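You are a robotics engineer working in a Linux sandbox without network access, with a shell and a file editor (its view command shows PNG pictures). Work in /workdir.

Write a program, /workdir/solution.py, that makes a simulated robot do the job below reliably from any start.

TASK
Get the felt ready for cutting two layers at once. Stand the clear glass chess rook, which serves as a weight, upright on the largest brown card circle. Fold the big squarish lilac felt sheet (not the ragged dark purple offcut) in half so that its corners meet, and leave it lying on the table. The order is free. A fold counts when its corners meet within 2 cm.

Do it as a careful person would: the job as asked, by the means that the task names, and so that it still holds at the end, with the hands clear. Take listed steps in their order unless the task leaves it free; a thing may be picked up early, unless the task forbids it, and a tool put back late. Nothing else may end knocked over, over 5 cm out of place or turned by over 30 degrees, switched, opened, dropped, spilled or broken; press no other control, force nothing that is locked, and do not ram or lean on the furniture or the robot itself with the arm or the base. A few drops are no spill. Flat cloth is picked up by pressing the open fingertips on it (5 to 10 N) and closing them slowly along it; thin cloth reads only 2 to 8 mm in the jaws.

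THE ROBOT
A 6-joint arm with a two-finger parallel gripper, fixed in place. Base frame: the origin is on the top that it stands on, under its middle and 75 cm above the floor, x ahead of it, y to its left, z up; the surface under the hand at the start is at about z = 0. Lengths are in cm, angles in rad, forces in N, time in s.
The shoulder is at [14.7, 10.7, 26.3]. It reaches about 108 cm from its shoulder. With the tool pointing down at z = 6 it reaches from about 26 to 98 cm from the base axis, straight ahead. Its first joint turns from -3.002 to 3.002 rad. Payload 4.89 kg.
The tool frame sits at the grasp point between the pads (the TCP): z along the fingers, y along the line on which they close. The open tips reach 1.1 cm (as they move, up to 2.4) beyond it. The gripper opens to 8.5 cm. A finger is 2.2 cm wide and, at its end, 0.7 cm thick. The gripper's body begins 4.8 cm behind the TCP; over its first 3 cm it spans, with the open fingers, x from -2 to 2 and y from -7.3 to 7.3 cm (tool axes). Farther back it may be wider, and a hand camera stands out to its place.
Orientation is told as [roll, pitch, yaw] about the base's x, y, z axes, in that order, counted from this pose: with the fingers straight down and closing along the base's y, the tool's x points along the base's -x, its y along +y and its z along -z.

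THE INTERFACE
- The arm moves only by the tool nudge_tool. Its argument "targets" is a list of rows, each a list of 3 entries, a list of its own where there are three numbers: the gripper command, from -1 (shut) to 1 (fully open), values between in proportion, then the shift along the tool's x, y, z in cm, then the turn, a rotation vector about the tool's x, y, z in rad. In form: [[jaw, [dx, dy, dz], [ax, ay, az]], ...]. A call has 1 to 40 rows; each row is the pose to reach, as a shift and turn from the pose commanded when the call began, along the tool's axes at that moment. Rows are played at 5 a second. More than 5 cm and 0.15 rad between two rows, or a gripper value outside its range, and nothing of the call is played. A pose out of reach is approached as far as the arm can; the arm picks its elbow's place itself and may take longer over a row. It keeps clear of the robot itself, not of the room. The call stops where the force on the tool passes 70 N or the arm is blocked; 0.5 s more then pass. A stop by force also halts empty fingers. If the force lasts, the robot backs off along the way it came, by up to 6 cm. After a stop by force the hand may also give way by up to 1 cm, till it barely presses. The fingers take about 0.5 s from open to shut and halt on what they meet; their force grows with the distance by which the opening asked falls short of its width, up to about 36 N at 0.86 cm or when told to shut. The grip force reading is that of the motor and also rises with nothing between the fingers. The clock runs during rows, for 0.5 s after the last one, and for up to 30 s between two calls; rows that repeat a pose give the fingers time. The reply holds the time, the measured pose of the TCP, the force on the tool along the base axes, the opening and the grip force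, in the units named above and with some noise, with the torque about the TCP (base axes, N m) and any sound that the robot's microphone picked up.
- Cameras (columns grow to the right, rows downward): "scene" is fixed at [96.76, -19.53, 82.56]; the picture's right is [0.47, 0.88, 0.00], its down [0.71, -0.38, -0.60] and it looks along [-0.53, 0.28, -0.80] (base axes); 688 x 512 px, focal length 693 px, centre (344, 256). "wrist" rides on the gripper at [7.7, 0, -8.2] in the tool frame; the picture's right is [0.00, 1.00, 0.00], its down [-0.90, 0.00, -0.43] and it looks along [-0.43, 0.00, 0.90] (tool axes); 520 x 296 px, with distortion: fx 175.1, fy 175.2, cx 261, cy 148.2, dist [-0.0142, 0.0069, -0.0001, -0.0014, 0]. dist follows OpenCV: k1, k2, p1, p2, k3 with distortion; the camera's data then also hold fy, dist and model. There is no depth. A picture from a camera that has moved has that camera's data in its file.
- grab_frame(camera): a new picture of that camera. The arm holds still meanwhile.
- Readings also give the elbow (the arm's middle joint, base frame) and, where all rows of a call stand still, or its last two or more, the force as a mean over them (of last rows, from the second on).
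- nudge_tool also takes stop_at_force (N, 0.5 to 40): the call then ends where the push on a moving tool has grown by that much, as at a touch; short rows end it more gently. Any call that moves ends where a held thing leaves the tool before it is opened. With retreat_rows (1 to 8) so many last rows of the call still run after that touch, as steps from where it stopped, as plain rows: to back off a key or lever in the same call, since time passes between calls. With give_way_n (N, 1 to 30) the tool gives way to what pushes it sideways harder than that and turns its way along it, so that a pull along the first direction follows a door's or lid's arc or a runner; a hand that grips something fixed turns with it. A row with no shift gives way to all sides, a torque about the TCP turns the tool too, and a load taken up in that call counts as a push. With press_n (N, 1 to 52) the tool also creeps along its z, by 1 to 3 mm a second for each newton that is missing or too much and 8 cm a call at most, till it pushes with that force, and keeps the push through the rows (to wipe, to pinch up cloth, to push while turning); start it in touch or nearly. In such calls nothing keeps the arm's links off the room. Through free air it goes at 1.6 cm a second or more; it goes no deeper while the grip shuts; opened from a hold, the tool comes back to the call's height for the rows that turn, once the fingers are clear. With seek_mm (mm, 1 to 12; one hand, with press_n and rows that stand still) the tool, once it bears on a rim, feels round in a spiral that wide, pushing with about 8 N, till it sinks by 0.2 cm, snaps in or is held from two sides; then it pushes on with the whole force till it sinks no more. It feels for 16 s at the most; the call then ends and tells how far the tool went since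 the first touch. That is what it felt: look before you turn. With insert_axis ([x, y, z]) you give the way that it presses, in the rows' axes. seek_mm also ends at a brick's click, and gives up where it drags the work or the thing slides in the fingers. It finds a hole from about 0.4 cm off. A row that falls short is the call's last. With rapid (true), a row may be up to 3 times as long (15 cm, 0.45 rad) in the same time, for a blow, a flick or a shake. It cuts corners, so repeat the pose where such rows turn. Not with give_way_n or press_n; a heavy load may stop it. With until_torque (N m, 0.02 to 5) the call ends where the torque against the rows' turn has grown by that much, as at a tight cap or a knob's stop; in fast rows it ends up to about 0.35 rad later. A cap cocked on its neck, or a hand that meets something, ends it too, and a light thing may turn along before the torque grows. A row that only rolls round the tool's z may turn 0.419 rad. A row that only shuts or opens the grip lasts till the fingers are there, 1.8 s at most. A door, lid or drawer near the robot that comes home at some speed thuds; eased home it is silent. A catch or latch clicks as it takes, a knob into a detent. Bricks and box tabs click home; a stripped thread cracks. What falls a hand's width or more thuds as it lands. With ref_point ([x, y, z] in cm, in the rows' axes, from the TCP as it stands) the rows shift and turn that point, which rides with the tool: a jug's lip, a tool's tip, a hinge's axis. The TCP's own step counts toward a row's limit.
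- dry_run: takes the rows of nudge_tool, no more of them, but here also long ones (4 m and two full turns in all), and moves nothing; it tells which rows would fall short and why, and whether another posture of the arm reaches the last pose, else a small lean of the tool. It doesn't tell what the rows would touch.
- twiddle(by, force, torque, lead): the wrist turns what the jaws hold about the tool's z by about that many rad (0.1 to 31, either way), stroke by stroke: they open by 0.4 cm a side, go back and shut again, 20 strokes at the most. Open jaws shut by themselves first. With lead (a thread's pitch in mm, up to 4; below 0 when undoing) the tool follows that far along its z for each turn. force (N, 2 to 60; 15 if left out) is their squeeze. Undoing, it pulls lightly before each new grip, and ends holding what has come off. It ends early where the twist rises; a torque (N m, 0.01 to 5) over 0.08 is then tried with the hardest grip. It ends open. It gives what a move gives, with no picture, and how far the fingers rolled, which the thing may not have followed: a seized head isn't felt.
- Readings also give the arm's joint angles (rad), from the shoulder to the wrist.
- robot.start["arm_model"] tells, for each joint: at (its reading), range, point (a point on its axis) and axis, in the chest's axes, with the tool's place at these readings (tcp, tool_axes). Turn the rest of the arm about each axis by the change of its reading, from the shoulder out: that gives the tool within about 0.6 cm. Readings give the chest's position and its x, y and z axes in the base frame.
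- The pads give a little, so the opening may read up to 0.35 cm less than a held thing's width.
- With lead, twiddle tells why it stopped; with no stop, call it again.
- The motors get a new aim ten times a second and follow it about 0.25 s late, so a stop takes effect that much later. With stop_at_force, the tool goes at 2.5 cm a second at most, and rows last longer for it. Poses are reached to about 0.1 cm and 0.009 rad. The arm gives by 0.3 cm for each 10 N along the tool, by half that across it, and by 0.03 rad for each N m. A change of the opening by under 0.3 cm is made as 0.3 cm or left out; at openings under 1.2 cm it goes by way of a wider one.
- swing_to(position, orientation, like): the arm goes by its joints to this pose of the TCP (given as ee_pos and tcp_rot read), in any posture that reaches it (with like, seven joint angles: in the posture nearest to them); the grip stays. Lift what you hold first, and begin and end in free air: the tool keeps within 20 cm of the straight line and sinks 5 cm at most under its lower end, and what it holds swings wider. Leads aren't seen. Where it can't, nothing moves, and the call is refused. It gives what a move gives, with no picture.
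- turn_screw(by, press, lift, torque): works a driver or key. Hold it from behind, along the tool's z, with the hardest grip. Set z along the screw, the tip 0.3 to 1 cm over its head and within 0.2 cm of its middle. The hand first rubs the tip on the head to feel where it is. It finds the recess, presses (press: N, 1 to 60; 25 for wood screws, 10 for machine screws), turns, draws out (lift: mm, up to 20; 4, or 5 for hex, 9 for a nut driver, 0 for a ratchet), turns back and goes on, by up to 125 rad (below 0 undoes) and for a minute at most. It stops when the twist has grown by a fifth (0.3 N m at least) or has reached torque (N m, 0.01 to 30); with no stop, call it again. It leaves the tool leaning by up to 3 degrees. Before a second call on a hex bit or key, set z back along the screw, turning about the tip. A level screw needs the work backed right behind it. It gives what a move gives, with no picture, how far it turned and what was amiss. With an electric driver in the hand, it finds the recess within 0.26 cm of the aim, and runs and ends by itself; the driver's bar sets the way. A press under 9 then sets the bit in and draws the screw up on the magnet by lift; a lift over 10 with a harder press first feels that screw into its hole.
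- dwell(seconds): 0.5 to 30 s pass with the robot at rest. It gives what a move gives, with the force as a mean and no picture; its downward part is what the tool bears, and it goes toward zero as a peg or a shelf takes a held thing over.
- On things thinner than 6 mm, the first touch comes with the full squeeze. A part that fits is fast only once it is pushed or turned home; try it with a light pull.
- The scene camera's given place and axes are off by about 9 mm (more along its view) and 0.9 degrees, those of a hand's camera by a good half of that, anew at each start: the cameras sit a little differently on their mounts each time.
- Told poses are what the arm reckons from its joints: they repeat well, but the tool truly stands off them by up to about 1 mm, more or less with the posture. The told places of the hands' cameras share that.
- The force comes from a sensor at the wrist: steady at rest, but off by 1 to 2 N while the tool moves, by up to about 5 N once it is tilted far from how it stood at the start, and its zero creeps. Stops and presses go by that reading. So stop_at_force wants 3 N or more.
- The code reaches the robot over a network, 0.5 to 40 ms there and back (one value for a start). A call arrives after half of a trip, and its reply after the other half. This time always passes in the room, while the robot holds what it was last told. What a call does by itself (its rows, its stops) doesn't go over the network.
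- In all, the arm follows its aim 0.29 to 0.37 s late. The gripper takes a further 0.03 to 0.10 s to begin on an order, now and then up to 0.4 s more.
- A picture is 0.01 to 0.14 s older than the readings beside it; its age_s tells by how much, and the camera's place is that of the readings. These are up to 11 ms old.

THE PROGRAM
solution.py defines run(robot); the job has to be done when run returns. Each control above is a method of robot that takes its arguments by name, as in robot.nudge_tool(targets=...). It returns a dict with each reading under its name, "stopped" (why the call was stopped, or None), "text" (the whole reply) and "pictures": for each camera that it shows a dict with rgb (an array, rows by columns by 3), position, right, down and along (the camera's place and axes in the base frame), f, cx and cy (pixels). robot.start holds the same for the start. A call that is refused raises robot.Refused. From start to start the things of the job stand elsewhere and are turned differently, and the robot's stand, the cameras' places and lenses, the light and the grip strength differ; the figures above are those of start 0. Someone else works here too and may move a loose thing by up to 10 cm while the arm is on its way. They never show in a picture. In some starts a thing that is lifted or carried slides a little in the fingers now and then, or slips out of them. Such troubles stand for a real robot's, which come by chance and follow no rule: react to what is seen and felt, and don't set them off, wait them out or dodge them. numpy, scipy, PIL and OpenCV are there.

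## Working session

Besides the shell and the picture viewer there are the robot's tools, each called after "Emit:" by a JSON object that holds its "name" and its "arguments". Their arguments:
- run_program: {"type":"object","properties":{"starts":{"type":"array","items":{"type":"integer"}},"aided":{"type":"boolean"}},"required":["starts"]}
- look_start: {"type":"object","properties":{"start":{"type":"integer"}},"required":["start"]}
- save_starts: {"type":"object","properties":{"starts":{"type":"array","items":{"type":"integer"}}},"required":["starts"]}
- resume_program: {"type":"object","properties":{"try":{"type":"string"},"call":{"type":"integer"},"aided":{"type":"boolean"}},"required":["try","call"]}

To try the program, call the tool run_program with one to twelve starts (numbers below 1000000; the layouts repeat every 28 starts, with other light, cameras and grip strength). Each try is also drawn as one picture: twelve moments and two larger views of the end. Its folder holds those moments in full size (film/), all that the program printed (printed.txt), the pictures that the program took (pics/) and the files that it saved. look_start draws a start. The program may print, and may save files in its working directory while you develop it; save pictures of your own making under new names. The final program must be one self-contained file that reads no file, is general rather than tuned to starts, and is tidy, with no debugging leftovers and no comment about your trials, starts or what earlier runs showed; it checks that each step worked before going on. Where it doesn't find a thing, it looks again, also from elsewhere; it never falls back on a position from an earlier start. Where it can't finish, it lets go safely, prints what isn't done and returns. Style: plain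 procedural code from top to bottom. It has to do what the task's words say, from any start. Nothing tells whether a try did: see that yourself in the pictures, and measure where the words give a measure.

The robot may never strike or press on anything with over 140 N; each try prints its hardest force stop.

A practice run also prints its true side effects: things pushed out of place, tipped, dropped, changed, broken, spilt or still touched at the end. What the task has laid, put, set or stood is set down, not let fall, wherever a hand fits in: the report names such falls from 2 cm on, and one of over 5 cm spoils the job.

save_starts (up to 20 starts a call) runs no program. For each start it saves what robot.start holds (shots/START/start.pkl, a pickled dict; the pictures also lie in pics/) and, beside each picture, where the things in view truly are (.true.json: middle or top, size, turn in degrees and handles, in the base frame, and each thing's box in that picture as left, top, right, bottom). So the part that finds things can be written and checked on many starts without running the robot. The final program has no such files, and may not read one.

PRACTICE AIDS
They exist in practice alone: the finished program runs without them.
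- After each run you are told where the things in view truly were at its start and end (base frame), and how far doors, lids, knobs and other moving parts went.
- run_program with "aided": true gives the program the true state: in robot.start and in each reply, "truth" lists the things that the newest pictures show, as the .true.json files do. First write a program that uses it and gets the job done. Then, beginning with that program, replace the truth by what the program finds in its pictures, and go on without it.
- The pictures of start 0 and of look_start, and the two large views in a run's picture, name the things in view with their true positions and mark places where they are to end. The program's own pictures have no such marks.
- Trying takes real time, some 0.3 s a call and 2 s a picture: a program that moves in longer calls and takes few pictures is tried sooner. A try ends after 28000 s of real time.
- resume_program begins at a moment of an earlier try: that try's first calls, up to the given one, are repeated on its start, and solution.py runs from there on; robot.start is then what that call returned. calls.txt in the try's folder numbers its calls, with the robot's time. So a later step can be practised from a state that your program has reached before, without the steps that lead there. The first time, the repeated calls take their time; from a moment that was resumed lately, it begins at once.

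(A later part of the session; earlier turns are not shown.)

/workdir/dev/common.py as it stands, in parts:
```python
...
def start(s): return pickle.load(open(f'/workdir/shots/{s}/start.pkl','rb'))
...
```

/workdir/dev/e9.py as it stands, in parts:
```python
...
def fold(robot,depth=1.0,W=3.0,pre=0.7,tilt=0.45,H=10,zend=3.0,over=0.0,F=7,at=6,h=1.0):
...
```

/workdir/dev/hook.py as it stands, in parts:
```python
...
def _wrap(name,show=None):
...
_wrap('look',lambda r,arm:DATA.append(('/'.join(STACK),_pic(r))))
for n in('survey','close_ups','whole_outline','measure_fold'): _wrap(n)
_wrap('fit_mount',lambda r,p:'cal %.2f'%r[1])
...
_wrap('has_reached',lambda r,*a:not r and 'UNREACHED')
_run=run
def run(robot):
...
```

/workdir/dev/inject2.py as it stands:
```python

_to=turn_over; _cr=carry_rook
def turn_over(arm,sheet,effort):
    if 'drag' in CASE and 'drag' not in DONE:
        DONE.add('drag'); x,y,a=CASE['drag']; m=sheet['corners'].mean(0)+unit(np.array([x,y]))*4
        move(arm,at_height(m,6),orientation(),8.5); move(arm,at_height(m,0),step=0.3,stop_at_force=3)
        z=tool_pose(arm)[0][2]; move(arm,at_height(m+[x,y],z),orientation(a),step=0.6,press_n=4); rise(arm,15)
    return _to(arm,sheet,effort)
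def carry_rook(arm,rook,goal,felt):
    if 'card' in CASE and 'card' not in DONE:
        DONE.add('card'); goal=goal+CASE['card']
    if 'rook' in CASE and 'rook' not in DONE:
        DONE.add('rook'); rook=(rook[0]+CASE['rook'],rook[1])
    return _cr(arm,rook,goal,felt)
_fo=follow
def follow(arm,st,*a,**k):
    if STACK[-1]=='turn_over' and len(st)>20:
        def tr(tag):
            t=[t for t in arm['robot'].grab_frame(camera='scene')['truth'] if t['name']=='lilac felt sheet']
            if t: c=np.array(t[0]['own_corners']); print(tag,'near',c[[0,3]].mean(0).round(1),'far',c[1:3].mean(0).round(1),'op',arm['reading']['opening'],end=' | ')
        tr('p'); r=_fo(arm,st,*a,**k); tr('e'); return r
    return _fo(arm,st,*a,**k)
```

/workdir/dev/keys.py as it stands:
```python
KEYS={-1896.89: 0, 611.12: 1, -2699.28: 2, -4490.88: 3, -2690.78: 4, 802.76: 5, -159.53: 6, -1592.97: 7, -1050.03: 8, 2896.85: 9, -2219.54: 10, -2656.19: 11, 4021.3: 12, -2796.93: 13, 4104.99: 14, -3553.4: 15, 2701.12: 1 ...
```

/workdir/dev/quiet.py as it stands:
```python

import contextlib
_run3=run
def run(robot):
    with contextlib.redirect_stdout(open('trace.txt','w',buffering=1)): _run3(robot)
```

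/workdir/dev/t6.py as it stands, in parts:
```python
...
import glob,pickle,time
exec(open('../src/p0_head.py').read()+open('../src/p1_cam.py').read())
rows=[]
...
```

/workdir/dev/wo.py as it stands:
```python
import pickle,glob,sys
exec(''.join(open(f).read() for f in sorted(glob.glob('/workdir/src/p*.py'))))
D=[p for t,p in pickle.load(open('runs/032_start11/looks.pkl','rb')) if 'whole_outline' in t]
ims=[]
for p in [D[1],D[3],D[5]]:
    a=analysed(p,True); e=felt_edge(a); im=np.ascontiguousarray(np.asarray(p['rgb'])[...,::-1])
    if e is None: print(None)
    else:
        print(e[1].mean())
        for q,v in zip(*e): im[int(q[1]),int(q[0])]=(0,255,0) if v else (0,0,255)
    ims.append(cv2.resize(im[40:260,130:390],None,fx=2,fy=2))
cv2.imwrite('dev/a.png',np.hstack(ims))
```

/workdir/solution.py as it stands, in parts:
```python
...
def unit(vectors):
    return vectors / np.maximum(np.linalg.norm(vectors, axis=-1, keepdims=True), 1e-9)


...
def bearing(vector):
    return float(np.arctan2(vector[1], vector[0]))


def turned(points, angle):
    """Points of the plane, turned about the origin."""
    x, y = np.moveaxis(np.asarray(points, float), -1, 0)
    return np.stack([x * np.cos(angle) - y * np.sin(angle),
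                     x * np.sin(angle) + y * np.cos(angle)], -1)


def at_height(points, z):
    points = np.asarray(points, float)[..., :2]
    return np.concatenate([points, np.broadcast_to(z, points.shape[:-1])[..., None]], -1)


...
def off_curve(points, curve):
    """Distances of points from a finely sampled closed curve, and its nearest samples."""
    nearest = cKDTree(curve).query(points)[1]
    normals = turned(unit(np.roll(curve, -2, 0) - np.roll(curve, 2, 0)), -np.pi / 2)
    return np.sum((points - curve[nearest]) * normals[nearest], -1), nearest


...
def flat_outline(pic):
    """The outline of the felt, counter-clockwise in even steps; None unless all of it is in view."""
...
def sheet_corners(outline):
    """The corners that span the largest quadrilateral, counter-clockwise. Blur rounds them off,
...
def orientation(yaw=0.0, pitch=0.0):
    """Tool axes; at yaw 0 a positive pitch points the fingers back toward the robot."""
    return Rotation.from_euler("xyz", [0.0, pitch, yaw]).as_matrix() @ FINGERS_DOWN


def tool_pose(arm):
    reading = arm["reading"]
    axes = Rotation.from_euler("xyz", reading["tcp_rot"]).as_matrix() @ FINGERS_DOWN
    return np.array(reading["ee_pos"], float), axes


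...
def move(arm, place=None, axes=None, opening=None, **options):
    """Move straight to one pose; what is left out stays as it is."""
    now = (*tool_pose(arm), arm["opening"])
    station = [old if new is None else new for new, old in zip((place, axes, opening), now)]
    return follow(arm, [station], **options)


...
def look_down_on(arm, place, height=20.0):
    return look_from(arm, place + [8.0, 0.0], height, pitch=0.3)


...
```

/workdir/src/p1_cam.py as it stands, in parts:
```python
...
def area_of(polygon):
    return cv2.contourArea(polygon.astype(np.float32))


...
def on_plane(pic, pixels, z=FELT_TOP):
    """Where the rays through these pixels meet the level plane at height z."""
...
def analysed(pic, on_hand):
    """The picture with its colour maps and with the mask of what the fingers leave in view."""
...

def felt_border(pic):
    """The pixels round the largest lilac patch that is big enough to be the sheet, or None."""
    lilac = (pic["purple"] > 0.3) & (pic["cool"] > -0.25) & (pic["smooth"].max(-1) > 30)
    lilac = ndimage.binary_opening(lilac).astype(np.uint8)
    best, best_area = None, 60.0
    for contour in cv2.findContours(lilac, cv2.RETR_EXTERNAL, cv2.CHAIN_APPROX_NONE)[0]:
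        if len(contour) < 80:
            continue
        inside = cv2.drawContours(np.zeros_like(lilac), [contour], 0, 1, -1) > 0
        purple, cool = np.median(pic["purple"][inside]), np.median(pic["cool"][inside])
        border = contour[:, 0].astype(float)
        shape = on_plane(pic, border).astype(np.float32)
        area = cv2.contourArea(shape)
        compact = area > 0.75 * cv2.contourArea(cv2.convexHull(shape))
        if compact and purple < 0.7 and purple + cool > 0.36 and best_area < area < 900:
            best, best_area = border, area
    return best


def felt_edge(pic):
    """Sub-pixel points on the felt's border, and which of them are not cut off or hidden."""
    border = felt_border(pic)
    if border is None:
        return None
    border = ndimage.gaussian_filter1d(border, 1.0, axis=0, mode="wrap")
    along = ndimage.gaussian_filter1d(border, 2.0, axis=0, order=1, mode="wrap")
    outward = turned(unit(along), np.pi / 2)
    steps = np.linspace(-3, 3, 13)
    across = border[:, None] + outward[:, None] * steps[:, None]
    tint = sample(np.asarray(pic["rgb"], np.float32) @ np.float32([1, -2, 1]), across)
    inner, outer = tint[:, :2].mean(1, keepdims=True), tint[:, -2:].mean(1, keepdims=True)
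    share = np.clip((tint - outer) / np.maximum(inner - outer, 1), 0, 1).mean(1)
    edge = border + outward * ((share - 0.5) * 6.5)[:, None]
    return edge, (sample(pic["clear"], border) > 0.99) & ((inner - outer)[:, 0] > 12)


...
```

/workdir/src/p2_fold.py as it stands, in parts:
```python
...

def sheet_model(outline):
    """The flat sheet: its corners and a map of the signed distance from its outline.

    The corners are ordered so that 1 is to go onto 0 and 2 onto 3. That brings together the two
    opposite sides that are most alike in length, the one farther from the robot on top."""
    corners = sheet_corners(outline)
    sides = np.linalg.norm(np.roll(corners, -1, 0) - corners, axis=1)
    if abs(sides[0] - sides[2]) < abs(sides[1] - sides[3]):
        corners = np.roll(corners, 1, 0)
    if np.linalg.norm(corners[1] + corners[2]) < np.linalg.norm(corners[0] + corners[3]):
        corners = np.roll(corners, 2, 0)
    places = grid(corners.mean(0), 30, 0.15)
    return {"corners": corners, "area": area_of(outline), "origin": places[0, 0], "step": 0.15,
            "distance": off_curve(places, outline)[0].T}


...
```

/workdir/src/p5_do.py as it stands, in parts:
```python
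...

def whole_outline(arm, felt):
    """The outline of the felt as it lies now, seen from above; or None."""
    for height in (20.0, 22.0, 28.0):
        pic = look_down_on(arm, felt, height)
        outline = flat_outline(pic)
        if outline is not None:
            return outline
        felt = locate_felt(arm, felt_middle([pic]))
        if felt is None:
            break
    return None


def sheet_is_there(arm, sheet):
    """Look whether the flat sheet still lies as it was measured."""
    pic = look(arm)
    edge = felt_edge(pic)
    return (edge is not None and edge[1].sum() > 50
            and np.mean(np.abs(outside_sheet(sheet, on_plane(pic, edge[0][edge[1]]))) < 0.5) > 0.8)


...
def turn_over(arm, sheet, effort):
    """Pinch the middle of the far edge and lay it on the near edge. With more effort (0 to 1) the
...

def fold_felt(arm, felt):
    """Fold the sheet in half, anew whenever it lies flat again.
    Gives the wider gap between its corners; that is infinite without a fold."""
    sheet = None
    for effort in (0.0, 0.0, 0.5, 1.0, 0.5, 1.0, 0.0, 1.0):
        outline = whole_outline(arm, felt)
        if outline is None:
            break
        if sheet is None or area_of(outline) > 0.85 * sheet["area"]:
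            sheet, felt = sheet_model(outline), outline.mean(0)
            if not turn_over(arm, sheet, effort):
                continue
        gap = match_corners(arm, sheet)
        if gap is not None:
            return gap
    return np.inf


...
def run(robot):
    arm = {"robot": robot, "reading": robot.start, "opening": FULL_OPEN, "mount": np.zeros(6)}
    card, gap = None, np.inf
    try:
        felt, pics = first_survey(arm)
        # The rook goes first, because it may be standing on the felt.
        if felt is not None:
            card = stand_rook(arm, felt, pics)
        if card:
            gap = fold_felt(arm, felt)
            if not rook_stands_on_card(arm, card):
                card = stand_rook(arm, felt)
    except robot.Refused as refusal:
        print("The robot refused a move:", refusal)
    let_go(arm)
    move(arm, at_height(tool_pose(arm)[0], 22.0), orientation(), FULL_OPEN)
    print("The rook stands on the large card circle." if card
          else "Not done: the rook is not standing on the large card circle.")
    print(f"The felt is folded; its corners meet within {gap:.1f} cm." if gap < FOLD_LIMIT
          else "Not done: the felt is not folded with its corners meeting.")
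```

```bash
cd /workdir && cp src/p1_cam.py dev/p1_old.py && python - <<'E'
s=open('src/p1_cam.py').read()
old=s[s.index('def felt_border'):s.index('def felt_edge')]
new='''def felt_border(pic):
    """The pixels round the largest lilac patch that is big enough to be the sheet, or None.
    Lilac, even in sunlight, lies between pink and dark purple."""
    tinted = (pic["purple"] > 0.3) & (pic["cool"] > -0.3) & (pic["smooth"].max(-1) > 30)
    tinted = ndimage.binary_opening(tinted).astype(np.uint8)
    best, best_area = None, 150.0
    for contour in cv2.findContours(tinted, cv2.RETR_EXTERNAL, cv2.CHAIN_APPROX_NONE)[0]:
        if len(contour) < 80:
            continue
        inside = cv2.drawContours(np.zeros_like(tinted), [contour], 0, 1, -1) > 0
        purple, cool = np.median(pic["purple"][inside]), np.median(pic["cool"][inside])
        border = contour[:, 0].astype(float)
        area = area_of(on_plane(pic, border))
        if 0.39 - 0.3 * cool < purple < 0.7 and best_area < area < 900:
            best, best_area = border, area
    return best


'''
open('src/p1_cam.py','w').write(s.replace(old,new))
E
cat > dev/cmp.py <<'E'
import pickle,glob,sys,os
import numpy as np
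def load(p1):
    g={}
    exec(''.join(open(p1 if 'p1_' in f else f).read() for f in sorted(glob.glob('/workdir/src/p*.py'))),g); return g
G=[load('dev/p1_old.py'),load('src/p1_cam.py')]
np.set_printoptions(precision=2,suppress=True,linewidth=200)
import json
bad=0
for f in sorted(glob.glob('shots/*/start.pkl')):
    P=pickle.load(open(f,'rb'))['pictures']
    r=[g['felt_middle']([g['analysed'](p,n=='wrist') for n,p in P.items()]) for g in G]
    if r[0] is None or r[1] is None or np.abs(r[0]-r[1]).max()>0.3: print(f,r)
for f in sorted(glob.glob('runs/0[13]*/looks.pkl')):
    D=pickle.load(open(f,'rb'))
    S=[p for t,p in D if 'survey' in t][:4]
    if len(S)<4: continue
    out=[]
    for g in G:
        pics=[g['analysed'](p,True) for p in S]
        m,d=g['fit_mount'](pics); out.append((m*[1,1,1,57,57,57],round(float(d),3),sum(g['felt_edge'](p) is not None for p in pics)))
    if out[0][2]!=out[1][2] or np.abs(out[0][0]-out[1][0]).max()>0.02: print(f,*out)
E
python dev/cmp.py; python dev/wo.py
```

```text
runs/017_start26/looks.pkl (array([-0.37, -0.2 ,  0.16, -0.28,  0.3 , -0.3 ]), 0.063, 4) (array([-0.38, -0.21,  0.15, -0.29,  0.32, -0.29]), 0.062, 4)
runs/030_start27/looks.pkl (array([-0.16, -0.39, -0.01,  0.01,  0.15,  0.03]), 0.041, 4) (array([-0.14, -0.39, -0.01,  0.01,  0.12,  0.03]), 0.041, 4)
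runs/030_start9/looks.pkl (array([0.19, 0.07, 0.82, 0.39, 0.87, 0.12]), 0.052, 4) (array([0.2 , 0.06, 0.83, 0.37, 0.86, 0.12]), 0.053, 4)
runs/031_start204/looks.pkl (array([ 0.25,  0.44, -0.14,  0.07,  0.2 , -0.06]), 0.047, 4) (array([ 0.26,  0.44, -0.14,  0.07,  0.18, -0.06]), 0.049, 4)
runs/031_start205/looks.pkl (array([-0.6 ,  0.13, -0.23,  0.07, -0.28, -0.34]), 0.048, 4) (array([-0.61,  0.12, -0.23,  0.06, -0.26, -0.33]), 0.051, 4)
runs/031_start206/looks.pkl (array([ 0.69, -0.38,  0.5 ,  0.02,  0.31,  0.24]), 0.059, 4) (array([ 0.7 , -0.37,  0.48,  0.04,  0.29,  0.24]), 0.063, 4)
runs/031_start207/looks.pkl (array([ 0.15, -0.56, -0.28,  0.07, -0.02, -0.54]), 0.044, 4) (array([ 0.17, -0.55, -0.28,  0.08, -0.04, -0.53]), 0.048, 4)
runs/031_start208/looks.pkl (array([-0.07, -0.02, -0.38,  0.22, -0.08,  0.14]), 0.055, 4) (array([-0.08, -0.  , -0.39,  0.25, -0.06,  0.13]), 0.049, 4)
runs/032_start11/looks.pkl (array([-0.11,  0.42, -1.54, -0.23,  0.08, -0.05]), 0.062, 3) (array([-0.16,  0.44, -1.52, -0.18,  0.18, -0.06]), 0.063, 4)
runs/032_start27/looks.pkl (array([-0.16, -0.4 , -0.02, -0.01,  0.15,  0.04]), 0.04, 4) (array([-0.14, -0.4 , -0.02, -0.01,  0.12,  0.04]), 0.042, 4)
runs/032_start9/looks.pkl (array([0.21, 0.06, 0.82, 0.38, 0.83, 0.13]), 0.053, 4) (array([0.2 , 0.07, 0.82, 0.41, 0.85, 0.14]), 0.052, 4)
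0.9633620689655172
None
0.8375
```

View /workdir/dev/a.png

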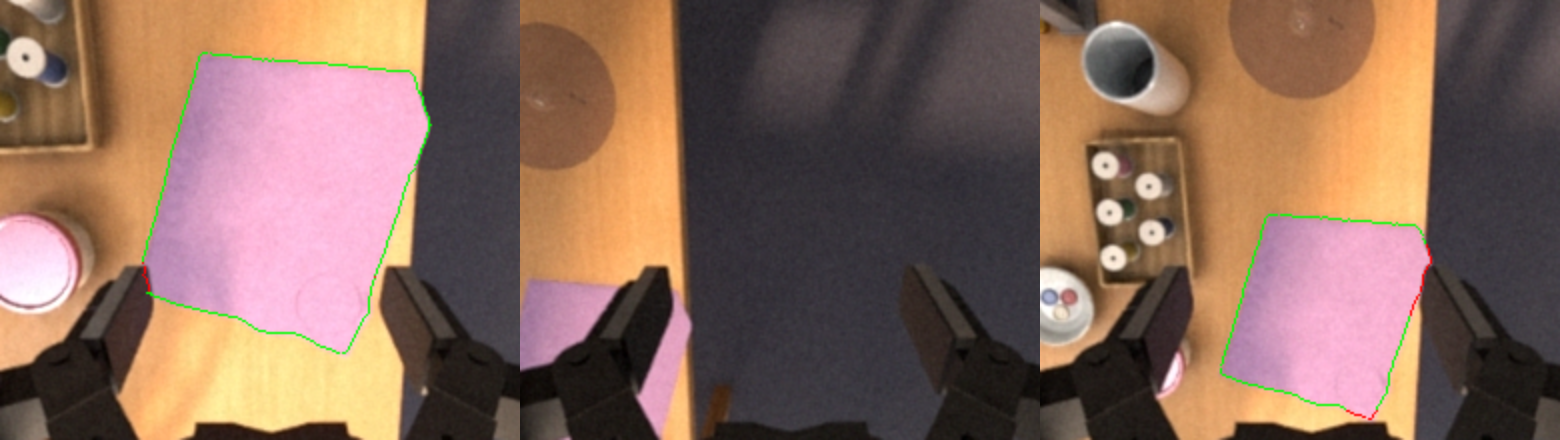

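```bash
cd /workdir && cat runs/032_start11/trace.txt; echo; python - <<'E'
import pickle,glob,sys
exec(''.join(open(f).read() for f in sorted(glob.glob('/workdir/src/p*.py'))))
for i,(t,p) in enumerate(pickle.load(open('runs/032_start11/looks.pkl','rb'))):
    a=analysed(p,True); e=felt_edge(a)
    print(i,t,np.round(p['position'],1),None if e is None else (round(e[1].mean(),3),round(area_of(on_plane(a,e[0])))))
E
```

```text
{'drag': (7, 1, -0.2)}
cal 0.06 | R0.23/0.02@75.4,-2.9 | R0.35@75.5,-2.8 | R0.36 | R0.48 | grip True 2.04 | R0.35@40.0,-0.0 | oncard True | SHEET MOVED | turn False | R0.37@40.0,-0.0 | oncard True | The rook stands on the large card circle.
Not done: the felt is not folded with its corners meeting.

0 run [69.7  1.7 31.8] (np.float64(1.0), 453)
1 run/survey [70.1  1.2 29.9] (np.float64(1.0), 451)
2 run/survey [ 67.  -10.4  22.9] (np.float64(0.931), 412)
3 run/survey [48.2  1.1 29. ] (np.float64(0.509), 357)
4 run/survey [67.1 12.8 22.9] (np.float64(0.926), 424)
5 run/close_ups [65.1  5.7 18.7] (np.float64(0.619), 358)
6 run/close_ups [62.4 -5.8 18.7] (np.float64(0.624), 378)
7 run/carry_rook/grip_rook [67.8 -3.  17. ] (np.float64(0.604), 329)
8 run/carry_rook/grip_rook [67.7 -3.1 13.9] (np.float64(0.593), 305)
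9 run/rook_stands_on_card [35.3 -0.3 24.5] (np.float64(0.588), 364)
10 run/rook_stands_on_card/close_ups [29.9  8.5 18.7] (np.float64(0.544), 159)
11 run/rook_stands_on_card/close_ups [29.   6.9 18.7] (np.float64(0.643), 236)
12 run/whole_outline [70.4  1.1 31.3] (np.float64(1.0), 499)
13 run/turn_over/sheet_is_there [79.7 -0.4 18.9] (np.float64(0.546), 454)
14 run/whole_outline [70.7  1.1 31.4] (np.float64(0.963), 499)
15 run/whole_outline [55.4 -0.2 41.5] (np.float64(0.83), 500)
16 run/whole_outline [47.6 27.  41.4] None
17 run/whole_outline [70.8 -1.4 33.3] (np.float64(0.917), 497)
18 run/whole_outline [55.4 -0.2 41.4] (np.float64(0.838), 499)
19 run/whole_outline [47.7 27.  41.3] None
20 run/whole_outline [70.9 -1.4 39.4] (np.float64(1.0), 500)
21 run/whole_outline [55.3 -0.  41.4] (np.float64(0.829), 500)
22 run/whole_outline [47.9 27.  41.4] None
23 run/rook_stands_on_card [35.2 -0.2 24.5] (np.float64(0.451), 212)
24 run/rook_stands_on_card/close_ups [29.9  8.5 18.8] (np.float64(0.425), 152)
25 run/rook_stands_on_card/close_ups [29.   6.9 18.8] (np.float64(0.611), 167)
```

```bash
cd /workdir && grep -l UNREACHED runs/*/trace.txt runs/*/printed.txt 2>/dev/null; for d in runs/032_* runs/030_*; do echo "== $d"; cat $d/trace.txt 2>/dev/null || cat $d/printed.txt; done | cut -c1-1400
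```

```text
runs/032_start13/trace.txt
runs/032_start27/trace.txt
runs/032_start9/trace.txt
runs/030_start27/printed.txt
runs/030_start9/printed.txt
== runs/032_start11
{'drag': (7, 1, -0.2)}
cal 0.06 | R0.23/0.02@75.4,-2.9 | R0.35@75.5,-2.8 | R0.36 | R0.48 | grip True 2.04 | R0.35@40.0,-0.0 | oncard True | SHEET MOVED | turn False | R0.37@40.0,-0.0 | oncard True | The rook stands on the large card circle.
Not done: the felt is not folded with its corners meeting.
== runs/032_start13
{'drag': (8, 2, 0.2)}
cal 0.05 | R0.33/0.05@71.3,8.2 | R0.44@71.3,8.3 | R0.45 | R0.58 | grip True 2.00 | R0.51@39.7,0.1 | oncard True | SHEET MOVED | turn False | UNREACHED | UNREACHED | pinch 0.28 | p near [64.4 -0.6  0.1] far [88.1  3.8  0.2] op 0.28 | e near [62.2 -0.5  0.1] far [66.9  0.1  5. ] op 0.28 | turn True | q1.00 [1.16 4.  ] | st [-2.   -0.85] | q1.00 [1.88 1.08] | st [0.25 0.2 ] | q1.00 [1.36 1.64] | R0.51@39.8,0.0 | oncard True | The rook stands on the large card circle.
The felt is folded; its corners meet within 1.6 cm.
== runs/032_start27
{'drag': (9, 0, 0)}
cal 0.04 | R0.43/0.02@72.0,3.7 | R0.43@72.1,3.7 | R0.56 | R0.62 | grip True 2.04 | R0.49@40.0,-0.2 | oncard True | SHEET MOVED | turn False | UNREACHED | UNREACHED | pinch 0.27 | p near [65.2  0.5  0.1] far [89.2 -0.6  0.2] op 0.27 | e near [55.1  4.   0.1] far [67.6 -0.1  7. ] op 0.27 | turn True | q1.00 [21.95 26.07] | pinch 0.41 | p near [56.6  3.5  0.1] far [79.6 -3.3  0.2] op 0.41 | e near [56.4  3.6  0.1] far [59.1  2.8  5.5] op 0.37 | turn True | q0.99 [2.44 0.64] | st [0.1  0.95] | q0.97 [2.13 0.34] | st [0.07 1.05] | q0.99 [1.94 0.65] | st [0.25 1.1 ] | q0.99 [1.94 0.72] | st [0.4 1.2] | q0.99 [1.43 2.11] | st [-0.4  -0.35] | q0.99 [1.58 1.19] | R0.50@39.9,-0.1 | oncard True | The rook stands on the large card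 circle.
The felt is folded; its corners meet within 1.6 cm.
== runs/032_start9
{'drag': (10, 1.5, 0.0)}
cal 0.05 | R0.33/0.03@56.0,4.7 | R0.39@55.8,4.6 | R0.38 | R0.47 | grip True 2.04 | R0.36@39.5,-0.2 | oncard True | SHEET MOVED | turn False | UNREACHED | UNREACHED | pinch 0.28 | p near [65.9  1.7  0.1] far [89.9  0.9  0.2] op 0.28 | e near [60.   3.8  0.1] far [68.4  1.3  5.6] op 0.28 | turn True | q0.97 [22.1  22.27] | UNREACHED | pinch 0.44 | p near [61.8  3.1  0.1] far [85.3 -1.6  0.2] op 0.44 | e near [60.3  4.   0.1] far [64.8  2.4  4.9] op 0.44 | turn True | q0.99 [21.99 23.18] | UNREACHED | STOP pinch [82.34, -4.12, 2.79] stopped in row 11: the held thing left the tool; the command | pinch 0.36 | p near [62.6  4.2  0.1] far [84.6 -5.   0.6] op 0.36 | e near [61.8  4.9  0.1] far [66.6  1.7  3.7] op 0.36 | turn True | q0.96 [17.31 16.1 ] | UNREACHED | pinch 0.32 | p near [63.2  4.4  0.1] far [84.2 -7.   0.2] op 0.32 | e near [63.2  4.5  0.1] far [66.8  3.4  4.1] op 0.32 | turn True | q1.00 [6.05 3.75] | st [ 3.   -0.55] | q1.00 [4.48 2.84] | st [3.   0.05] | q0.99 [3.52 2.22] | st [3.   0.37] | q1.00 [3.07 1.79] | st [3.   0.35] | q0.99 [2.67 1.4 ] | st [3.   0.27] | q0.99 [2.44 1.27] | st [ 3.   -0.05] | q1.00 [2.3  1.15] | st [3.  0.2] | q0.99 [2.41 1.1 ] | st [3.   0.15] | q0.99 [1.35 1.89] | st [-0.5 -0.1] | q0.99 [2.12 0.76] | st [1.  0.2] | q0.99 [2.08 0.92] | st [1.35 0.15] | q1.00 [2.12 0.91] | st [1.95 0.12] | q0.99 [2.15 0.88] | st [2.45 0.22] | q1.00 [2.17 1.01
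Not done: the felt is not folded with its corners meeting.
== runs/030_start21
{'drag': (2, -4, 0.1), 'card': (3, -5)}
cal 0.05 | R0.18/0.02@70.8,-0.2 | R0.33@71.1,-0.2 | L0.04@68.5,0.3 | R0.55 | R0.53 | grip True 2.03 | R0.16@33.7,8.6 | L0.14@35.8,7.4 | oncard False | R0.33/0.02@37.7,-0.1 | R0.38@38.0,-0.2 | R0.44 | R0.59 | grip True 2.03 | R0.42@35.1,4.7 | oncard True | sheet [[51.0, -4.0], [72.0, -6.0], [75.0, 15.0], [49.0, 14.0]] | SHEET MOVED | turn False | sheet [[53.0, -8.0], [75.0, -9.0], [76.0, 12.0], [49.0, 10.0]] | pinch 0.23 | turn True | q0.98 [2.49 2.56] | st [ 0.85 -1.05] | q1.00 [1.38 2.88] | st [-0.  -1.8] | q1.00 [0.78 3.69] | st [-1.5 -2. ] | q1.00 [0.72 4.42] | st [-3. -2.] | q1.00 [1.12 3.22] | st [-1.85 -2.  ] | q1.00 [0.63 3.94] | st [-2.85 -2.  ] | q0.98 [1.45 3.07] | st [-1.55 -2.  ] | q0.98 [0.86 3.63] | st [-2.5 -2. ] | q0.97 [1.07 3.35] | st [-2. -2.] | q1.00 [1.5  3.07] | st [-1.5 -2. ] | q1.00 [0.72 3.7 ] | st [-2.55 -2.  ] | q1.00 [1.32 3.16] | st [-1.65 -2.  ] | q1.00 [0.67 3.83] | st [-2.7 -2. ] | q0.98 [1.32 3.18] | st [-1.75 -2.  ] | q1.00 [0.88 3.77] | R0.46@35.1,4.6 | oncard True | The rook stands on the large card circle.
Not done: the felt is not folded with its corners meeting.
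== runs/030_start22
{'drag': (-4, 2, -0.45), 'rook': (-4, 5, 0)}
cal 0.04 | R0.54/0.02@58.0,5.2 | R0.62@58.1,5.3 | R0.05 | grip False 5.51 | R0.54/0.02@58.0,5.2 | R0.65@58.1,5.3 | R0.53 | R0.67 | grip True 2.04 | R0.49@34.8,-0.2 | oncard True | sheet [[51.0, -8.0], [73.0, -11.0], [76.0, 10.0], [49.0, 10.0]] | SHEET MOVED | turn False | sheet [[44.0, -2.0], [63.0, -13.0], [74.0, 4.0], [49.0, 15.0]] | pinch 0.24 | turn True | q0.97 [3.34 2.55] | st [2.9 0.2] | q0.97 [2.04 1.38] | st [2.1  0.15] | q0.97 [1.33 1.05] | R0.48@34.8,-0.2 | oncard True | The rook stands on the large card circle.
The felt is folded; its corners meet within 1.3 cm.
== runs/030_start27
{'drag': (9, 0, 0), 'card': (-7, 4)}
cal 0.04 | R0.43/0.02@72.0,3.7 | R0.44@72.1,3.7 | R0.54 | R0.58 | grip True 2.04 | R0.12@38.1,4.5 | L0.25@36.7,0.9 | oncard False | R0.45/0.01@33.5,3.5 | R0.55@33.6,3.5 | R0.56 | R0.56 | grip False 0.00 | R0.48/0.05@33.4,3.5 | R0.54@33.6,3.5 | R0.61 | R0.63 | grip True 2.04 | R0.53@39.7,-0.0 | oncard True | sheet [[56.0, -9.0], [78.0, -11.0], [80.0, 10.0], [54.0, 9.0]] | SHEET MOVED | turn False | sheet [[65.0, -9.0], [86.0, -11.0], [89.0, 10.0], [62.0, 10.0]] | UNREACHED | UNREACHED | pinch 0.27 | turn True | q0.99 [21.83 23.29] | st [-3.   -0.05] | q1.00 [21.29 18.69] | st [-3.   0.3] | q1.00 [21.01 18.2 ] | st [-3.    0.52] | q1.00 [21.61 18.85] | st [-3.    0.62] | q1.00 [21.13 18.16] | st [-3.    0.85] | q1.00 [21.13 18.25] | st [-3.    1.02] | q1.00 [21.4  18.45] | st [-3.   1.2] | q1.00 [21.29 18.99] | st [-3.    1.22] | q1.00 [21.28 18.5 ] | st [-3.    1.42] | q1.00 [21.01 18.39] | st [-3.    1.57] | q1.00 [21.24 18.37] | st [-3.   1.8] | q1.00 [20.66 18.64] | st [-3.    1.75] | q1.00 [21.6  19.18] | st [-3.    1.75] | q1.00 [21.21 18.06] | st [-3.   1.9] | q1.00 [21.45 18.36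] | R0.52@39.8,-0.0 | oncard True | The rook stands on the large card circle.
Not done: the felt is not folded with its corners meeting.
== runs/030_start9
{'drag': (6, 1, 0.5), 'rook': (2, -2, 0)}
cal 0.05 | R0.33/0.02@55.9,4.7 | R0.39@55.8,4.5 | R0.33 | R0.53 | grip True 2.04 | R0.34@39.7,-0.3 | oncard True | sheet [[56.0, -9.0], [77.0, -11.0], [80.0, 10.0], [53.0, 9.0]] | SHEET MOVED | turn False | sheet [[67.0, -13.0], [88.0, -5.0], [80.0, 14.0], [57.0, 1.0]] | UNREACHED | pinch 0.28 | turn True | q0.98 [2.18 3.24] | st [ 0.15 -1.05] | q0.98 [2.47 2.24] | st [ 0.75 -0.53] | q0.99 [2.49 1.94] | st [ 0.92 -0.33] | q0.98 [2.49 1.92] | st [ 0.77 -0.23] | q0.97 [2.5 1.9] | st [0.72 0.05] | q0.99 [2.4  2.12] | st [-0.1  -0.05] | q0.98 [2.47 1.88] | st [ 0.25 -0.  ] | q0.98 [2.34 1.95] | st [ 0.15 -0.08] | q0.99 [2.46 1.9 ] | st [0.2  0.05] | q0.98 [2.49 1.78] | st [0.25 0.15] | q0.99 [2.35 2.09] | st [-0.05 -0.05] | q0.99 [2.4  2.01] | st [ 0.1  -0.08] | q0.99 [2.42 1.99] | st [ 0.22 -0.1 ] | q0.98 [2.43 1.93] | st [ 0.3  -0.05] | q0.98 [2.32 2.06] | R0.34@39.8,-0.3 | oncard True | The rook stands on the large card circle.
Not done: the felt is not folded with its corners meeting.
```

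```bash
cd /workdir && mkdir -p dev/bak && cp src/p*.py dev/bak/ && python - <<'E'
s=open('src/p2_fold.py').read()
s=s.replace('''def sheet_model(outline):
    """The flat sheet: its corners and a map of the signed distance from its outline.

''','''def sheet_in(pic):
    """The flat sheet: its corners and a map of the signed distance from its outline; or None.

''').replace('''the one farther from the robot on top."""
    corners = sheet_corners(outline)
''','''the one farther from the robot on top."""
    outline = flat_outline(pic)
    if outline is None:
        return None
    corners = sheet_corners(outline)
''').replace('''    return {"corners": corners, "area": area_of(outline), "origin": places[0, 0], "step": 0.15,
            "distance": off_curve(places, outline)[0].T}''','''    return {"corners": corners, "middle": corners.mean(0), "area": area_of(outline),
            "origin": places[0, 0], "step": 0.15, "distance": off_curve(places, outline)[0].T}''')
open('src/p2_fold.py','w').write(s)
s=open('src/p5_do.py').read()
s=s.replace('''def whole_outline(arm, felt):
    """The outline of the felt as it lies now, seen from above; or None."""
    for height in (20.0, 22.0, 28.0):
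        pic = look_down_on(arm, felt, height)
        outline = flat_outline(pic)
        if outline is not None:
            return outline
''','''def measure_sheet(arm, felt):
    """The whole sheet as it lies now, seen from above; or None."""
    for height in (20.0, 22.0, 28.0):
        pic = look_down_on(arm, felt, height)
        sheet = sheet_in(pic)
        if sheet:
            return sheet
''').replace('''def sheet_is_there(''','''def put_back(arm, sheet, home):
    """If the flat sheet has been shifted from its free place, draw it back there under the open
    fingertips. Gives the sheet as it lies then."""
    way = home["middle"] - sheet["middle"]
    if np.linalg.norm(way) < 3.0:
        return sheet
    now, then = (bearing(each["corners"][2] - each["corners"][0]) for each in (sheet, home))
    turn = (then - now + np.pi / 4) % (np.pi / 2) - np.pi / 4
    begin, end = sheet["middle"] + 4.0 * unit(way), home["middle"] + 4.0 * turned(unit(way), turn)
    move(arm, at_height(begin, 5.0), orientation())
    move(arm, at_height(begin, 0.0), step=0.3, stop_at_force=3)
    move(arm, at_height(end, tool_pose(arm)[0][2]), orientation(turn), step=0.6, press_n=4)
    return measure_sheet(arm, home["middle"]) or home


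def sheet_is_there(''')
old=s[s.index('def fold_felt'):s.index('        gap = match_corners')]
s=s.replace(old,'''def fold_felt(arm, felt, home):
    """Fold the sheet in half, anew whenever it lies flat again; home is the sheet as first seen.
    Gives the wider gap between its corners; that is infinite without a fold."""
    sheet = None
    for effort in (0.0, 0.0, 0.5, 1.0, 0.5, 1.0, 0.0, 1.0):
        seen = measure_sheet(arm, sheet["middle"] if sheet else felt)
        if seen is None:
            break
        if sheet is None or seen["area"] > 0.85 * sheet["area"]:
            sheet = put_back(arm, seen, home or seen)
            if not turn_over(arm, sheet, effort):
                continue
''').replace('gap = fold_felt(arm, felt)','gap = fold_felt(arm, felt, sheet_in(pics[0]))')
open('src/p5_do.py','w').write(s)
s=open('dev/hook.py').read().replace("'whole_outline'","'measure_sheet'").replace("_run=run","_wrap('put_back',lambda r,arm,sh,home:('NOHOME' if sh is home else r is not sh and 'PUTBACK %s -> %s'%((sh['corners']-home['corners']).round(1).tolist(),(r['corners']-home['corners']).round(1).tolist())))\n_run=run")
open('dev/hook.py','w').write(s)
E
grep -n "sheet_model\|whole_outline" src/*.py dev/hook.py dev/inject*.py
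(cat src/p*.py dev/hook.py dev/keys.py; echo; echo "CASES={27:dict(drag=(9,0,0)),11:dict(drag=(7,1,-0.2)),9:dict(drag=(6,1,0.5)),21:dict(drag=(2,-4,0.1)),13:dict(drag=(-7,0,0))}"; cat dev/inject.py dev/inject2.py dev/quiet.py) > solution.py; python -c "import solution"
```

```text
(no output)
```

Emit:
{"name": "run_program", "arguments": {"starts": [27,11,9,21,13], "aided": true}}

```text
start 27: the program ran to its end; ended at 160 s after 101 calls; force stops 0; side effects: none; picture: runs/033_start27/film.png
truly, at the start (base frame, cm): glass chess rook middle [72.2, 3.7, 2.6], turned -15.0 degrees; large card circle middle [40.0, 0.0, 0.0], its own corners [[34.3, -5.7, 0.0], [45.7, -5.7, 0.0], [45.7, 5.7, 0.0], [34.3, 5.7, 0.0]], 100% lying open; lilac felt sheet middle [67.1, 1.0, 0.1], its own corners [[56.0, -8.5, 0.1], [77.6, -10.7, 0.2], [80.3, 10.1, 0.1], [53.8, 9.5, 0.1]], 100% lying open; craft table top [41.0, -30.8, 0.0], turned 0.0 degrees
truly, at the end (base frame, cm): glass chess rook middle [39.9, -0.3, 2.5], turned -15.0 degrees; large card circle middle [40.0, 0.0, 0.0], its own corners [[34.3, -5.7, 0.0], [45.7, -5.7, 0.0], [45.7, 5.7, 0.0], [34.3, 5.7, 0.0]], 100% lying open; lilac felt sheet middle [62.0, 0.7, 1.2], its own corners [[57.7, -9.1, 0.1], [57.8, -10.7, 0.1], [55.1, 9.6, 0.2], [54.7, 8.8, 0.1]], 52% lying open; craft table top [41.0, -30.8, 0.0], turned 0.0 degrees; pencil pot middle [46.5, -16.0, 4.5], turned 0.0 degrees; framed magnet board middle [32.0, -24.5, 6.4], turned 0.0 degrees; thread spool middle [57.7, -16.3, 2.4], turned 0.0 degrees; thread spool middle [55.5, -20.7, 2.4], turned 0.0 degrees; thread spool middle [62.7, -16.3, 2.4], turned 0.0 degrees; brass pattern weight middle [38.1, -29.0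, 0.5], turned 14.0 degrees; thread spool middle [60.5, -20.7, 2.4], turned 0.0 degrees; wooden spool tray middle [61.0, -18.5, 1.1], turned 2.0 degrees; thread spool middle [65.5, -20.7, 2.4], turned 0.0 degrees; pincushion middle [21.6, -31.1, 1.7], turned 0.0 degrees

start 11: the program ran to its end; ended at 207 s after 141 calls; force stops 0; side effects: none; picture: runs/033_start11/film.png
truly, at the start (base frame, cm): glass chess rook middle [75.3, -2.8, 2.6], turned 33.0 degrees; large card circle middle [40.0, 0.0, 0.0], its own corners [[34.3, -5.7, 0.0], [45.7, -5.7, 0.0], [45.7, 5.7, 0.0], [34.3, 5.7, 0.0]], 100% lying open; lilac felt sheet middle [67.0, 1.2, 0.1], its own corners [[55.9, -8.2, 0.1], [77.5, -10.6, 0.2], [80.3, 10.2, 0.1], [53.8, 9.8, 0.1]], 100% lying open; craft table top [41.0, -30.8, 0.0], turned 0.0 degrees; thread spool middle [55.5, -20.7, 2.4], turned 0.0 degrees; thread spool middle [60.5, -20.7, 2.4], turned 0.0 degrees; pencil pot middle [46.5, -16.0, 4.5], turned 0.0 degrees; thread spool middle [57.7, -16.3, 2.4], turned 0.0 degrees; thread spool middle [65.5, -20.7, 2.4], turned 0.0 degrees; thread spool middle [62.7, -16.3, 2.4], turned 0.0 degrees; wooden spool tray middle [61.0, -18.5, 1.1], turned 2.0 degrees; wooden stuffing stick middle [54.7, -41.5, 0.9], turned -18.0 degrees; button middle [71.3, -28.3, 0.9], turned 30.0 degrees; button middle [71.3, -30.7, 0.9], turned 60.0 degrees; button dish middle [72.0, -29.5, 1.2], turned 0.0 degrees; brass pattern weight middle [38.1, -29.0, 0.5], turned 14.0 degrees
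truly, at the end (base frame, cm): glass chess rook middle [40.0, 0.0, 2.5], turned 35.0 degrees; large card circle middle [40.0, 0.0, 0.0], its own corners [[34.3, -5.7, 0.0], [45.7, -5.7, 0.0], [45.7, 5.7, 0.0], [34.3, 5.7, 0.0]], 100% lying open; lilac felt sheet middle [61.8, 1.3, 1.1], its own corners [[57.1, -8.4, 0.1], [56.5, -9.7, 0.6], [55.4, 10.8, 0.4], [54.9, 9.7, 0.1]], 52% lying open; craft table top [41.0, -30.8, 0.0], turned 0.0 degrees; pencil pot middle [46.5, -16.0, 4.5], turned 0.0 degrees; framed magnet board middle [32.0, -24.5, 6.4], turned 0.0 degrees; thread spool middle [57.7, -16.3, 2.4], turned 0.0 degrees; thread spool middle [55.5, -20.7, 2.4], turned 0.0 degrees; thread spool middle [62.7, -16.3, 2.4], turned 0.0 degrees; brass pattern weight middle [38.1, -29.0, 0.5], turned 14.0 degrees; thread spool middle [60.5, -20.7, 2.4], turned 0.0 degrees; wooden spool tray middle [61.0, -18.5, 1.1], turned 2.0 degrees; thread spool middle [65.5, -20.7, 2.4], turned 0.0 degrees; pincushion middle [21.6, -31.1, 1.7], turned 0.0 degrees

start 9: the program ran to its end; ended at 150 s after 101 calls; force stops 0; side effects: none; picture: runs/033_start9/film.png
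truly, at the start (base frame, cm): glass chess rook middle [56.0, 4.7, 2.6], turned -135.0 degrees; large card circle middle [40.0, 0.0, 0.0], its own corners [[34.3, -5.7, 0.0], [45.7, -5.7, 0.0], [45.7, 5.7, 0.0], [34.3, 5.7, 0.0]], 100% lying open; lilac felt sheet middle [67.0, 1.0, 0.1], its own corners [[55.9, -8.5, 0.1], [77.5, -10.9, 0.2], [80.2, 10.0, 0.1], [53.7, 9.5, 0.1]], 100% lying open; craft table top [41.0, -30.8, 0.0], turned 0.0 degrees
truly, at the end (base frame, cm): glass chess rook middle [39.9, 0.0, 2.5], turned -133.0 degrees; large card circle middle [40.0, 0.0, 0.0], its own corners [[34.3, -5.7, 0.0], [45.7, -5.7, 0.0], [45.7, 5.7, 0.0], [34.3, 5.7, 0.0]], 100% lying open; lilac felt sheet middle [61.9, 0.6, 1.1], its own corners [[58.1, -9.5, 0.1], [58.0, -10.9, 0.1], [54.8, 9.5, 0.2], [54.3, 8.3, 0.1]], 52% lying open; craft table top [41.0, -30.8, 0.0], turned 0.0 degrees; pencil pot middle [46.5, -16.0, 4.5], turned 0.0 degrees; framed magnet board middle [32.0, -24.5, 6.4], turned 0.0 degrees; thread spool middle [57.7, -16.3, 2.4], turned 0.0 degrees; thread spool middle [55.5, -20.7, 2.4], turned 0.0 degrees; thread spool middle [62.7, -16.3, 2.4], turned 0.0 degrees; brass pattern weight middle [38.1, -29.0, 0.5], turned 14.0 degrees; thread spool middle [60.5, -20.7, 2.4], turned 0.0 degrees; wooden spool tray middle [61.0, -18.5, 1.1], turned 2.0 degrees; thread spool middle [65.5, -20.7, 2.4], turned 0.0 degrees; pincushion middle [21.6, -31.1, 1.7], turned 0.0 degrees

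start 21: the program ran to its end; ended at 128 s after 85 calls; force stops 0; side effects: none; picture: runs/033_start21/film.png
truly, at the start (base frame, cm): glass chess rook middle [70.8, 0.0, 2.6], turned 141.0 degrees; large card circle middle [35.0, 5.0, 0.0], its own corners [[29.3, -0.7, 0.0], [40.7, -0.7, 0.0], [40.7, 10.7, 0.0], [29.3, 10.7, 0.0]], 100% lying open; lilac felt sheet middle [61.9, 5.9, 0.1], its own corners [[50.9, -3.5, 0.1], [72.5, -5.9, 0.2], [75.2, 15.0, 0.1], [48.7, 14.5, 0.1]], 100% lying open
truly, at the end (base frame, cm): glass chess rook middle [34.6, 4.8, 2.5], turned 139.0 degrees; large card circle middle [35.0, 4.9, 0.0], its own corners [[29.2, -0.7, 0.0], [40.7, -0.9, 0.0], [40.8, 10.6, 0.0], [29.4, 10.7, 0.0]], 100% lying open; lilac felt sheet middle [56.1, 6.1, 1.1], its own corners [[51.6, -3.7, 0.1], [50.7, -5.0, 0.5], [49.6, 15.6, 0.3], [49.3, 14.3, 0.1]], 51% lying open; pencil pot middle [41.5, -11.0, 4.5], turned 0.0 degrees; framed magnet board middle [27.0, -19.5, 6.4], turned 0.0 degrees; thread spool middle [52.8, -11.5, 2.4], turned -2.0 degrees; thread spool middle [50.5, -15.8, 2.4], turned -2.0 degrees; thread spool middle [57.8, -11.6, 2.4], turned -1.0 degrees; thread spool middle [55.5, -16.0, 2.4], turned -2.0 degrees; wooden spool tray middle [56.1, -13.8, 1.1], turned 0.0 degrees; thread spool middle [60.5, -16.1, 2.4], turned -1.0 degrees; pincushion middle [16.6, -26.1, 1.7], turned 0.0 degrees

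start 13: the program ran to its end; ended at 134 s after 91 calls; force stops 0; side effects: none; picture: runs/033_start13/film.png
truly, at the start (base frame, cm): glass chess rook middle [71.4, 8.2, 2.6], turned 51.0 degrees; large card circle middle [40.0, 0.0, 0.0], its own corners [[34.3, -5.7, 0.0], [45.7, -5.7, 0.0], [45.7, 5.7, 0.0], [34.3, 5.7, 0.0]], 100% lying open; lilac felt sheet middle [67.0, 1.0, 0.1], its own corners [[56.0, -8.5, 0.1], [77.6, -10.7, 0.2], [80.1, 10.2, 0.1], [53.6, 9.5, 0.1]], 100% lying open; craft table top [41.0, -30.8, 0.0], turned 0.0 degrees; pencil pot middle [46.5, -16.0, 4.5], turned 0.0 degrees; thread spool middle [55.5, -20.7, 2.4], turned 0.0 degrees; framed magnet board middle [32.0, -24.5, 6.4], turned 0.0 degrees; brass pattern weight middle [38.1, -29.0, 0.5], turned 14.0 degrees; thread spool middle [60.5, -20.7, 2.4], turned 0.0 degrees; thread spool middle [57.7, -16.3, 2.4], turned 0.0 degrees; wooden stuffing stick middle [54.7, -41.5, 0.9], turned -18.0 degrees; wooden spool tray middle [61.0, -18.5, 1.1], turned 2.0 degrees; thread spool middle [62.7, -16.3, 2.4], turned 0.0 degrees; thread spool middle [65.5, -20.7, 2.4], turned 0.0 degrees; small card circle middle [51.1, -45.4, 0.3], its own corners [[49.7, -46.8, 0.3], [52.5, -46.8, 0.3], [52.5, -44.1, 0.3], [49.7, -44.1, 0.3]], 100% lying open; medium card circle middle [45.7, -49.5, 0.3], its own corners [[43.5, -51.7, 0.3], [47.8, -51.7, 0.3], [47.8, -47.3, 0.3], [43.5, -47.3, 0.3]], 100% lying open
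truly, at the end (base frame, cm): glass chess rook middle [39.6, 0.1, 2.5], turned 51.0 degrees; large card circle middle [39.8, 0.0, 0.0], its own corners [[34.1, -5.8, 0.0], [45.6, -5.7, 0.0], [45.5, 5.7, 0.0], [34.0, 5.7, 0.0]], 100% lying open; lilac felt sheet middle [61.4, 1.0, 1.3], its own corners [[57.0, -8.7, 0.1], [56.8, -10.1, 0.1], [54.8, 10.3, 0.2], [54.4, 9.2, 0.1]], 51% lying open; craft table top [41.0, -30.8, 0.0], turned 0.0 degrees; pencil pot middle [46.5, -16.0, 4.5], turned 0.0 degrees; framed magnet board middle [32.0, -24.5, 6.4], turned 0.0 degrees; thread spool middle [57.7, -16.3, 2.4], turned 0.0 degrees; thread spool middle [55.5, -20.7, 2.4], turned 0.0 degrees; thread spool middle [62.7, -16.3, 2.4], turned 0.0 degrees; brass pattern weight middle [38.1, -29.0, 0.5], turned 14.0 degrees; thread spool middle [60.5, -20.7, 2.4], turned 0.0 degrees; wooden spool tray middle [61.0, -18.5, 1.1], turned 2.0 degrees; thread spool middle [65.5, -20.7, 2.4], turned 0.0 degrees; pincushion middle [21.6, -31.1, 1.7], turned 0.0 degrees
```

```bash
cd /workdir && for d in runs/033_*; do echo "== $d"; cat $d/trace.txt | sed 's/^cal.*SHEET MOVED//'; done | cut -c1-1400
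```

```text
== runs/033_start11
{'drag': (7, 1, -0.2)}
 | turn False | PUTBACK [[5.5, 4.0], [4.6, 0.0], [8.6, -1.1], [9.2, 4.1]] -> [[0.1, 0.0], [-0.0, -0.0], [0.1, -0.1], [0.1, -0.0]] | pinch 0.40 | p near [55.8  0.6  0.1] far [79.9 -0.3  0.2] op 0.4 | e near [55.8  0.7  0.1] far [58.2  0.5  6.8] op 0.29 | turn True | q0.99 [1.34 2.95] | st [-1.6  -0.45] | q0.99 [2.02 1.39] | st [ 0.6  -0.15] | q0.99 [1.81 1.51] | st [ 0.52 -0.28] | q0.99 [1.95 1.27] | st [ 0.92 -0.13] | q0.99 [1.92 1.14] | st [1.1 0.1] | q0.99 [1.81 1.36] | st [ 1.25 -0.05] | q0.98 [1.7  1.39] | R0.40@40.1,-0.1 | oncard True | The rook stands on the large card circle.
The felt is folded; its corners meet within 1.7 cm.
== runs/033_start13
{'drag': (-7, 0, 0)}
 | turn False | PUTBACK [[-6.7, -0.0], [-6.8, 0.1], [-6.8, 0.1], [-6.9, -0.1]] -> [[-0.1, 0.0], [-0.0, -0.0], [0.0, 0.1], [-0.1, 0.0]] | pinch 0.24 | p near [56.   0.3  0.1] far [80.  -0.1  0.2] op 0.24 | e near [55.7  0.2  0.1] far [57.6  0.6  7. ] op 0.24 | turn True | q1.00 [0.6  3.57] | st [-1.4 -1. ] | q1.00 [1.36 1.31] | R0.51@39.3,0.1 | oncard True | The rook stands on the large card circle.
The felt is folded; its corners meet within 1.4 cm.
== runs/033_start21
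{'drag': (2, -4, 0.1)}
 | turn False | PUTBACK [[2.6, -4.5], [2.6, -2.5], [0.8, -2.4], [0.8, -4.8]] -> [[-0.1, 0.1], [-0.1, 0.1], [-0.2, 0.1], [-0.2, 0.1]] | pinch 0.23 | p near [50.8  5.2  0.1] far [74.8  4.6  0.2] op 0.23 | e near [50.4  5.3  0.1] far [52.3  5.4  7.1] op 0.23 | turn True | q1.00 [0.4  3.68] | st [-1.45 -1.1 ] | q1.00 [1.69 1.41] | R0.41@34.6,4.8 | oncard True | The rook stands on the large card circle.
The felt is folded; its corners meet within 1.7 cm.
== runs/033_start27
{'drag': (9, 0, 0)}
 | turn False | PUTBACK [[8.9, 0.0], [8.8, -0.1], [8.9, 0.0], [8.9, -0.1]] -> [[0.1, 0.0], [0.0, -0.0], [0.0, 0.0], [0.1, -0.1]] | pinch 0.37 | p near [56.   0.4  0.1] far [80.1 -0.4  0.2] op 0.37 | e near [55.8  0.2  0.1] far [58.   0.6  6.8] op 0.31 | turn True | q1.00 [2.45 3.01] | st [ 0.8  -1.55] | q1.00 [2.35 1.82] | st [ 1.95 -0.83] | q1.00 [1.61 0.96] | R0.52@39.7,-0.3 | oncard True | The rook stands on the large card circle.
The felt is folded; its corners meet within 1.6 cm.
== runs/033_start9
{'drag': (6, 1, 0.5)}
 | turn False | PUTBACK [[10.9, -4.6], [10.3, 5.4], [0.3, 4.3], [3.6, -8.1]] -> [[0.8, -0.7], [0.9, 0.5], [-0.3, 0.7], [-0.3, -0.8]] | pinch 0.52 | p near [56.2 -0.4  0.1] far [80.4  0.1  0.2] op 0.52 | e near [56.1 -0.5  0.1] far [58.  0.  7.] op 0.52 | turn True | q1.00 [1.16 4.58] | st [-0.95 -2.  ] | q1.00 [1.77 2.16] | st [-1.35  0.05] | q0.99 [1.41 1.4 ] | R0.33@39.7,-0.2 | L0.25@40.6,-0.8 | oncard True | The rook stands on the large card circle.
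The felt is folded; its corners meet within 1.4 cm.
```

```bash
cd /workdir && cat src/p*.py > solution.py && python -m pyflakes solution.py 2>&1 | head; python -c "import solution"; awk 'length>104' solution.py | head; grep -n "pickle\|open(\|truth" solution.py; wc -l solution.py; md5sum solution.py
```

```text
python3.13: No module named pyflakes
        mount = least_squares(lambda m: np.r_[0.2 * m / expected, tolerance * np.tanh(gaps(m) / tolerance)],
        stretches = outline[(tree.query(corners[k])[1] + np.outer([-1, 1], range(6, 24))) % len(outline)]
878 solution.py
12eaa84d849e8bd043eb5ec36b01166f  solution.py
```

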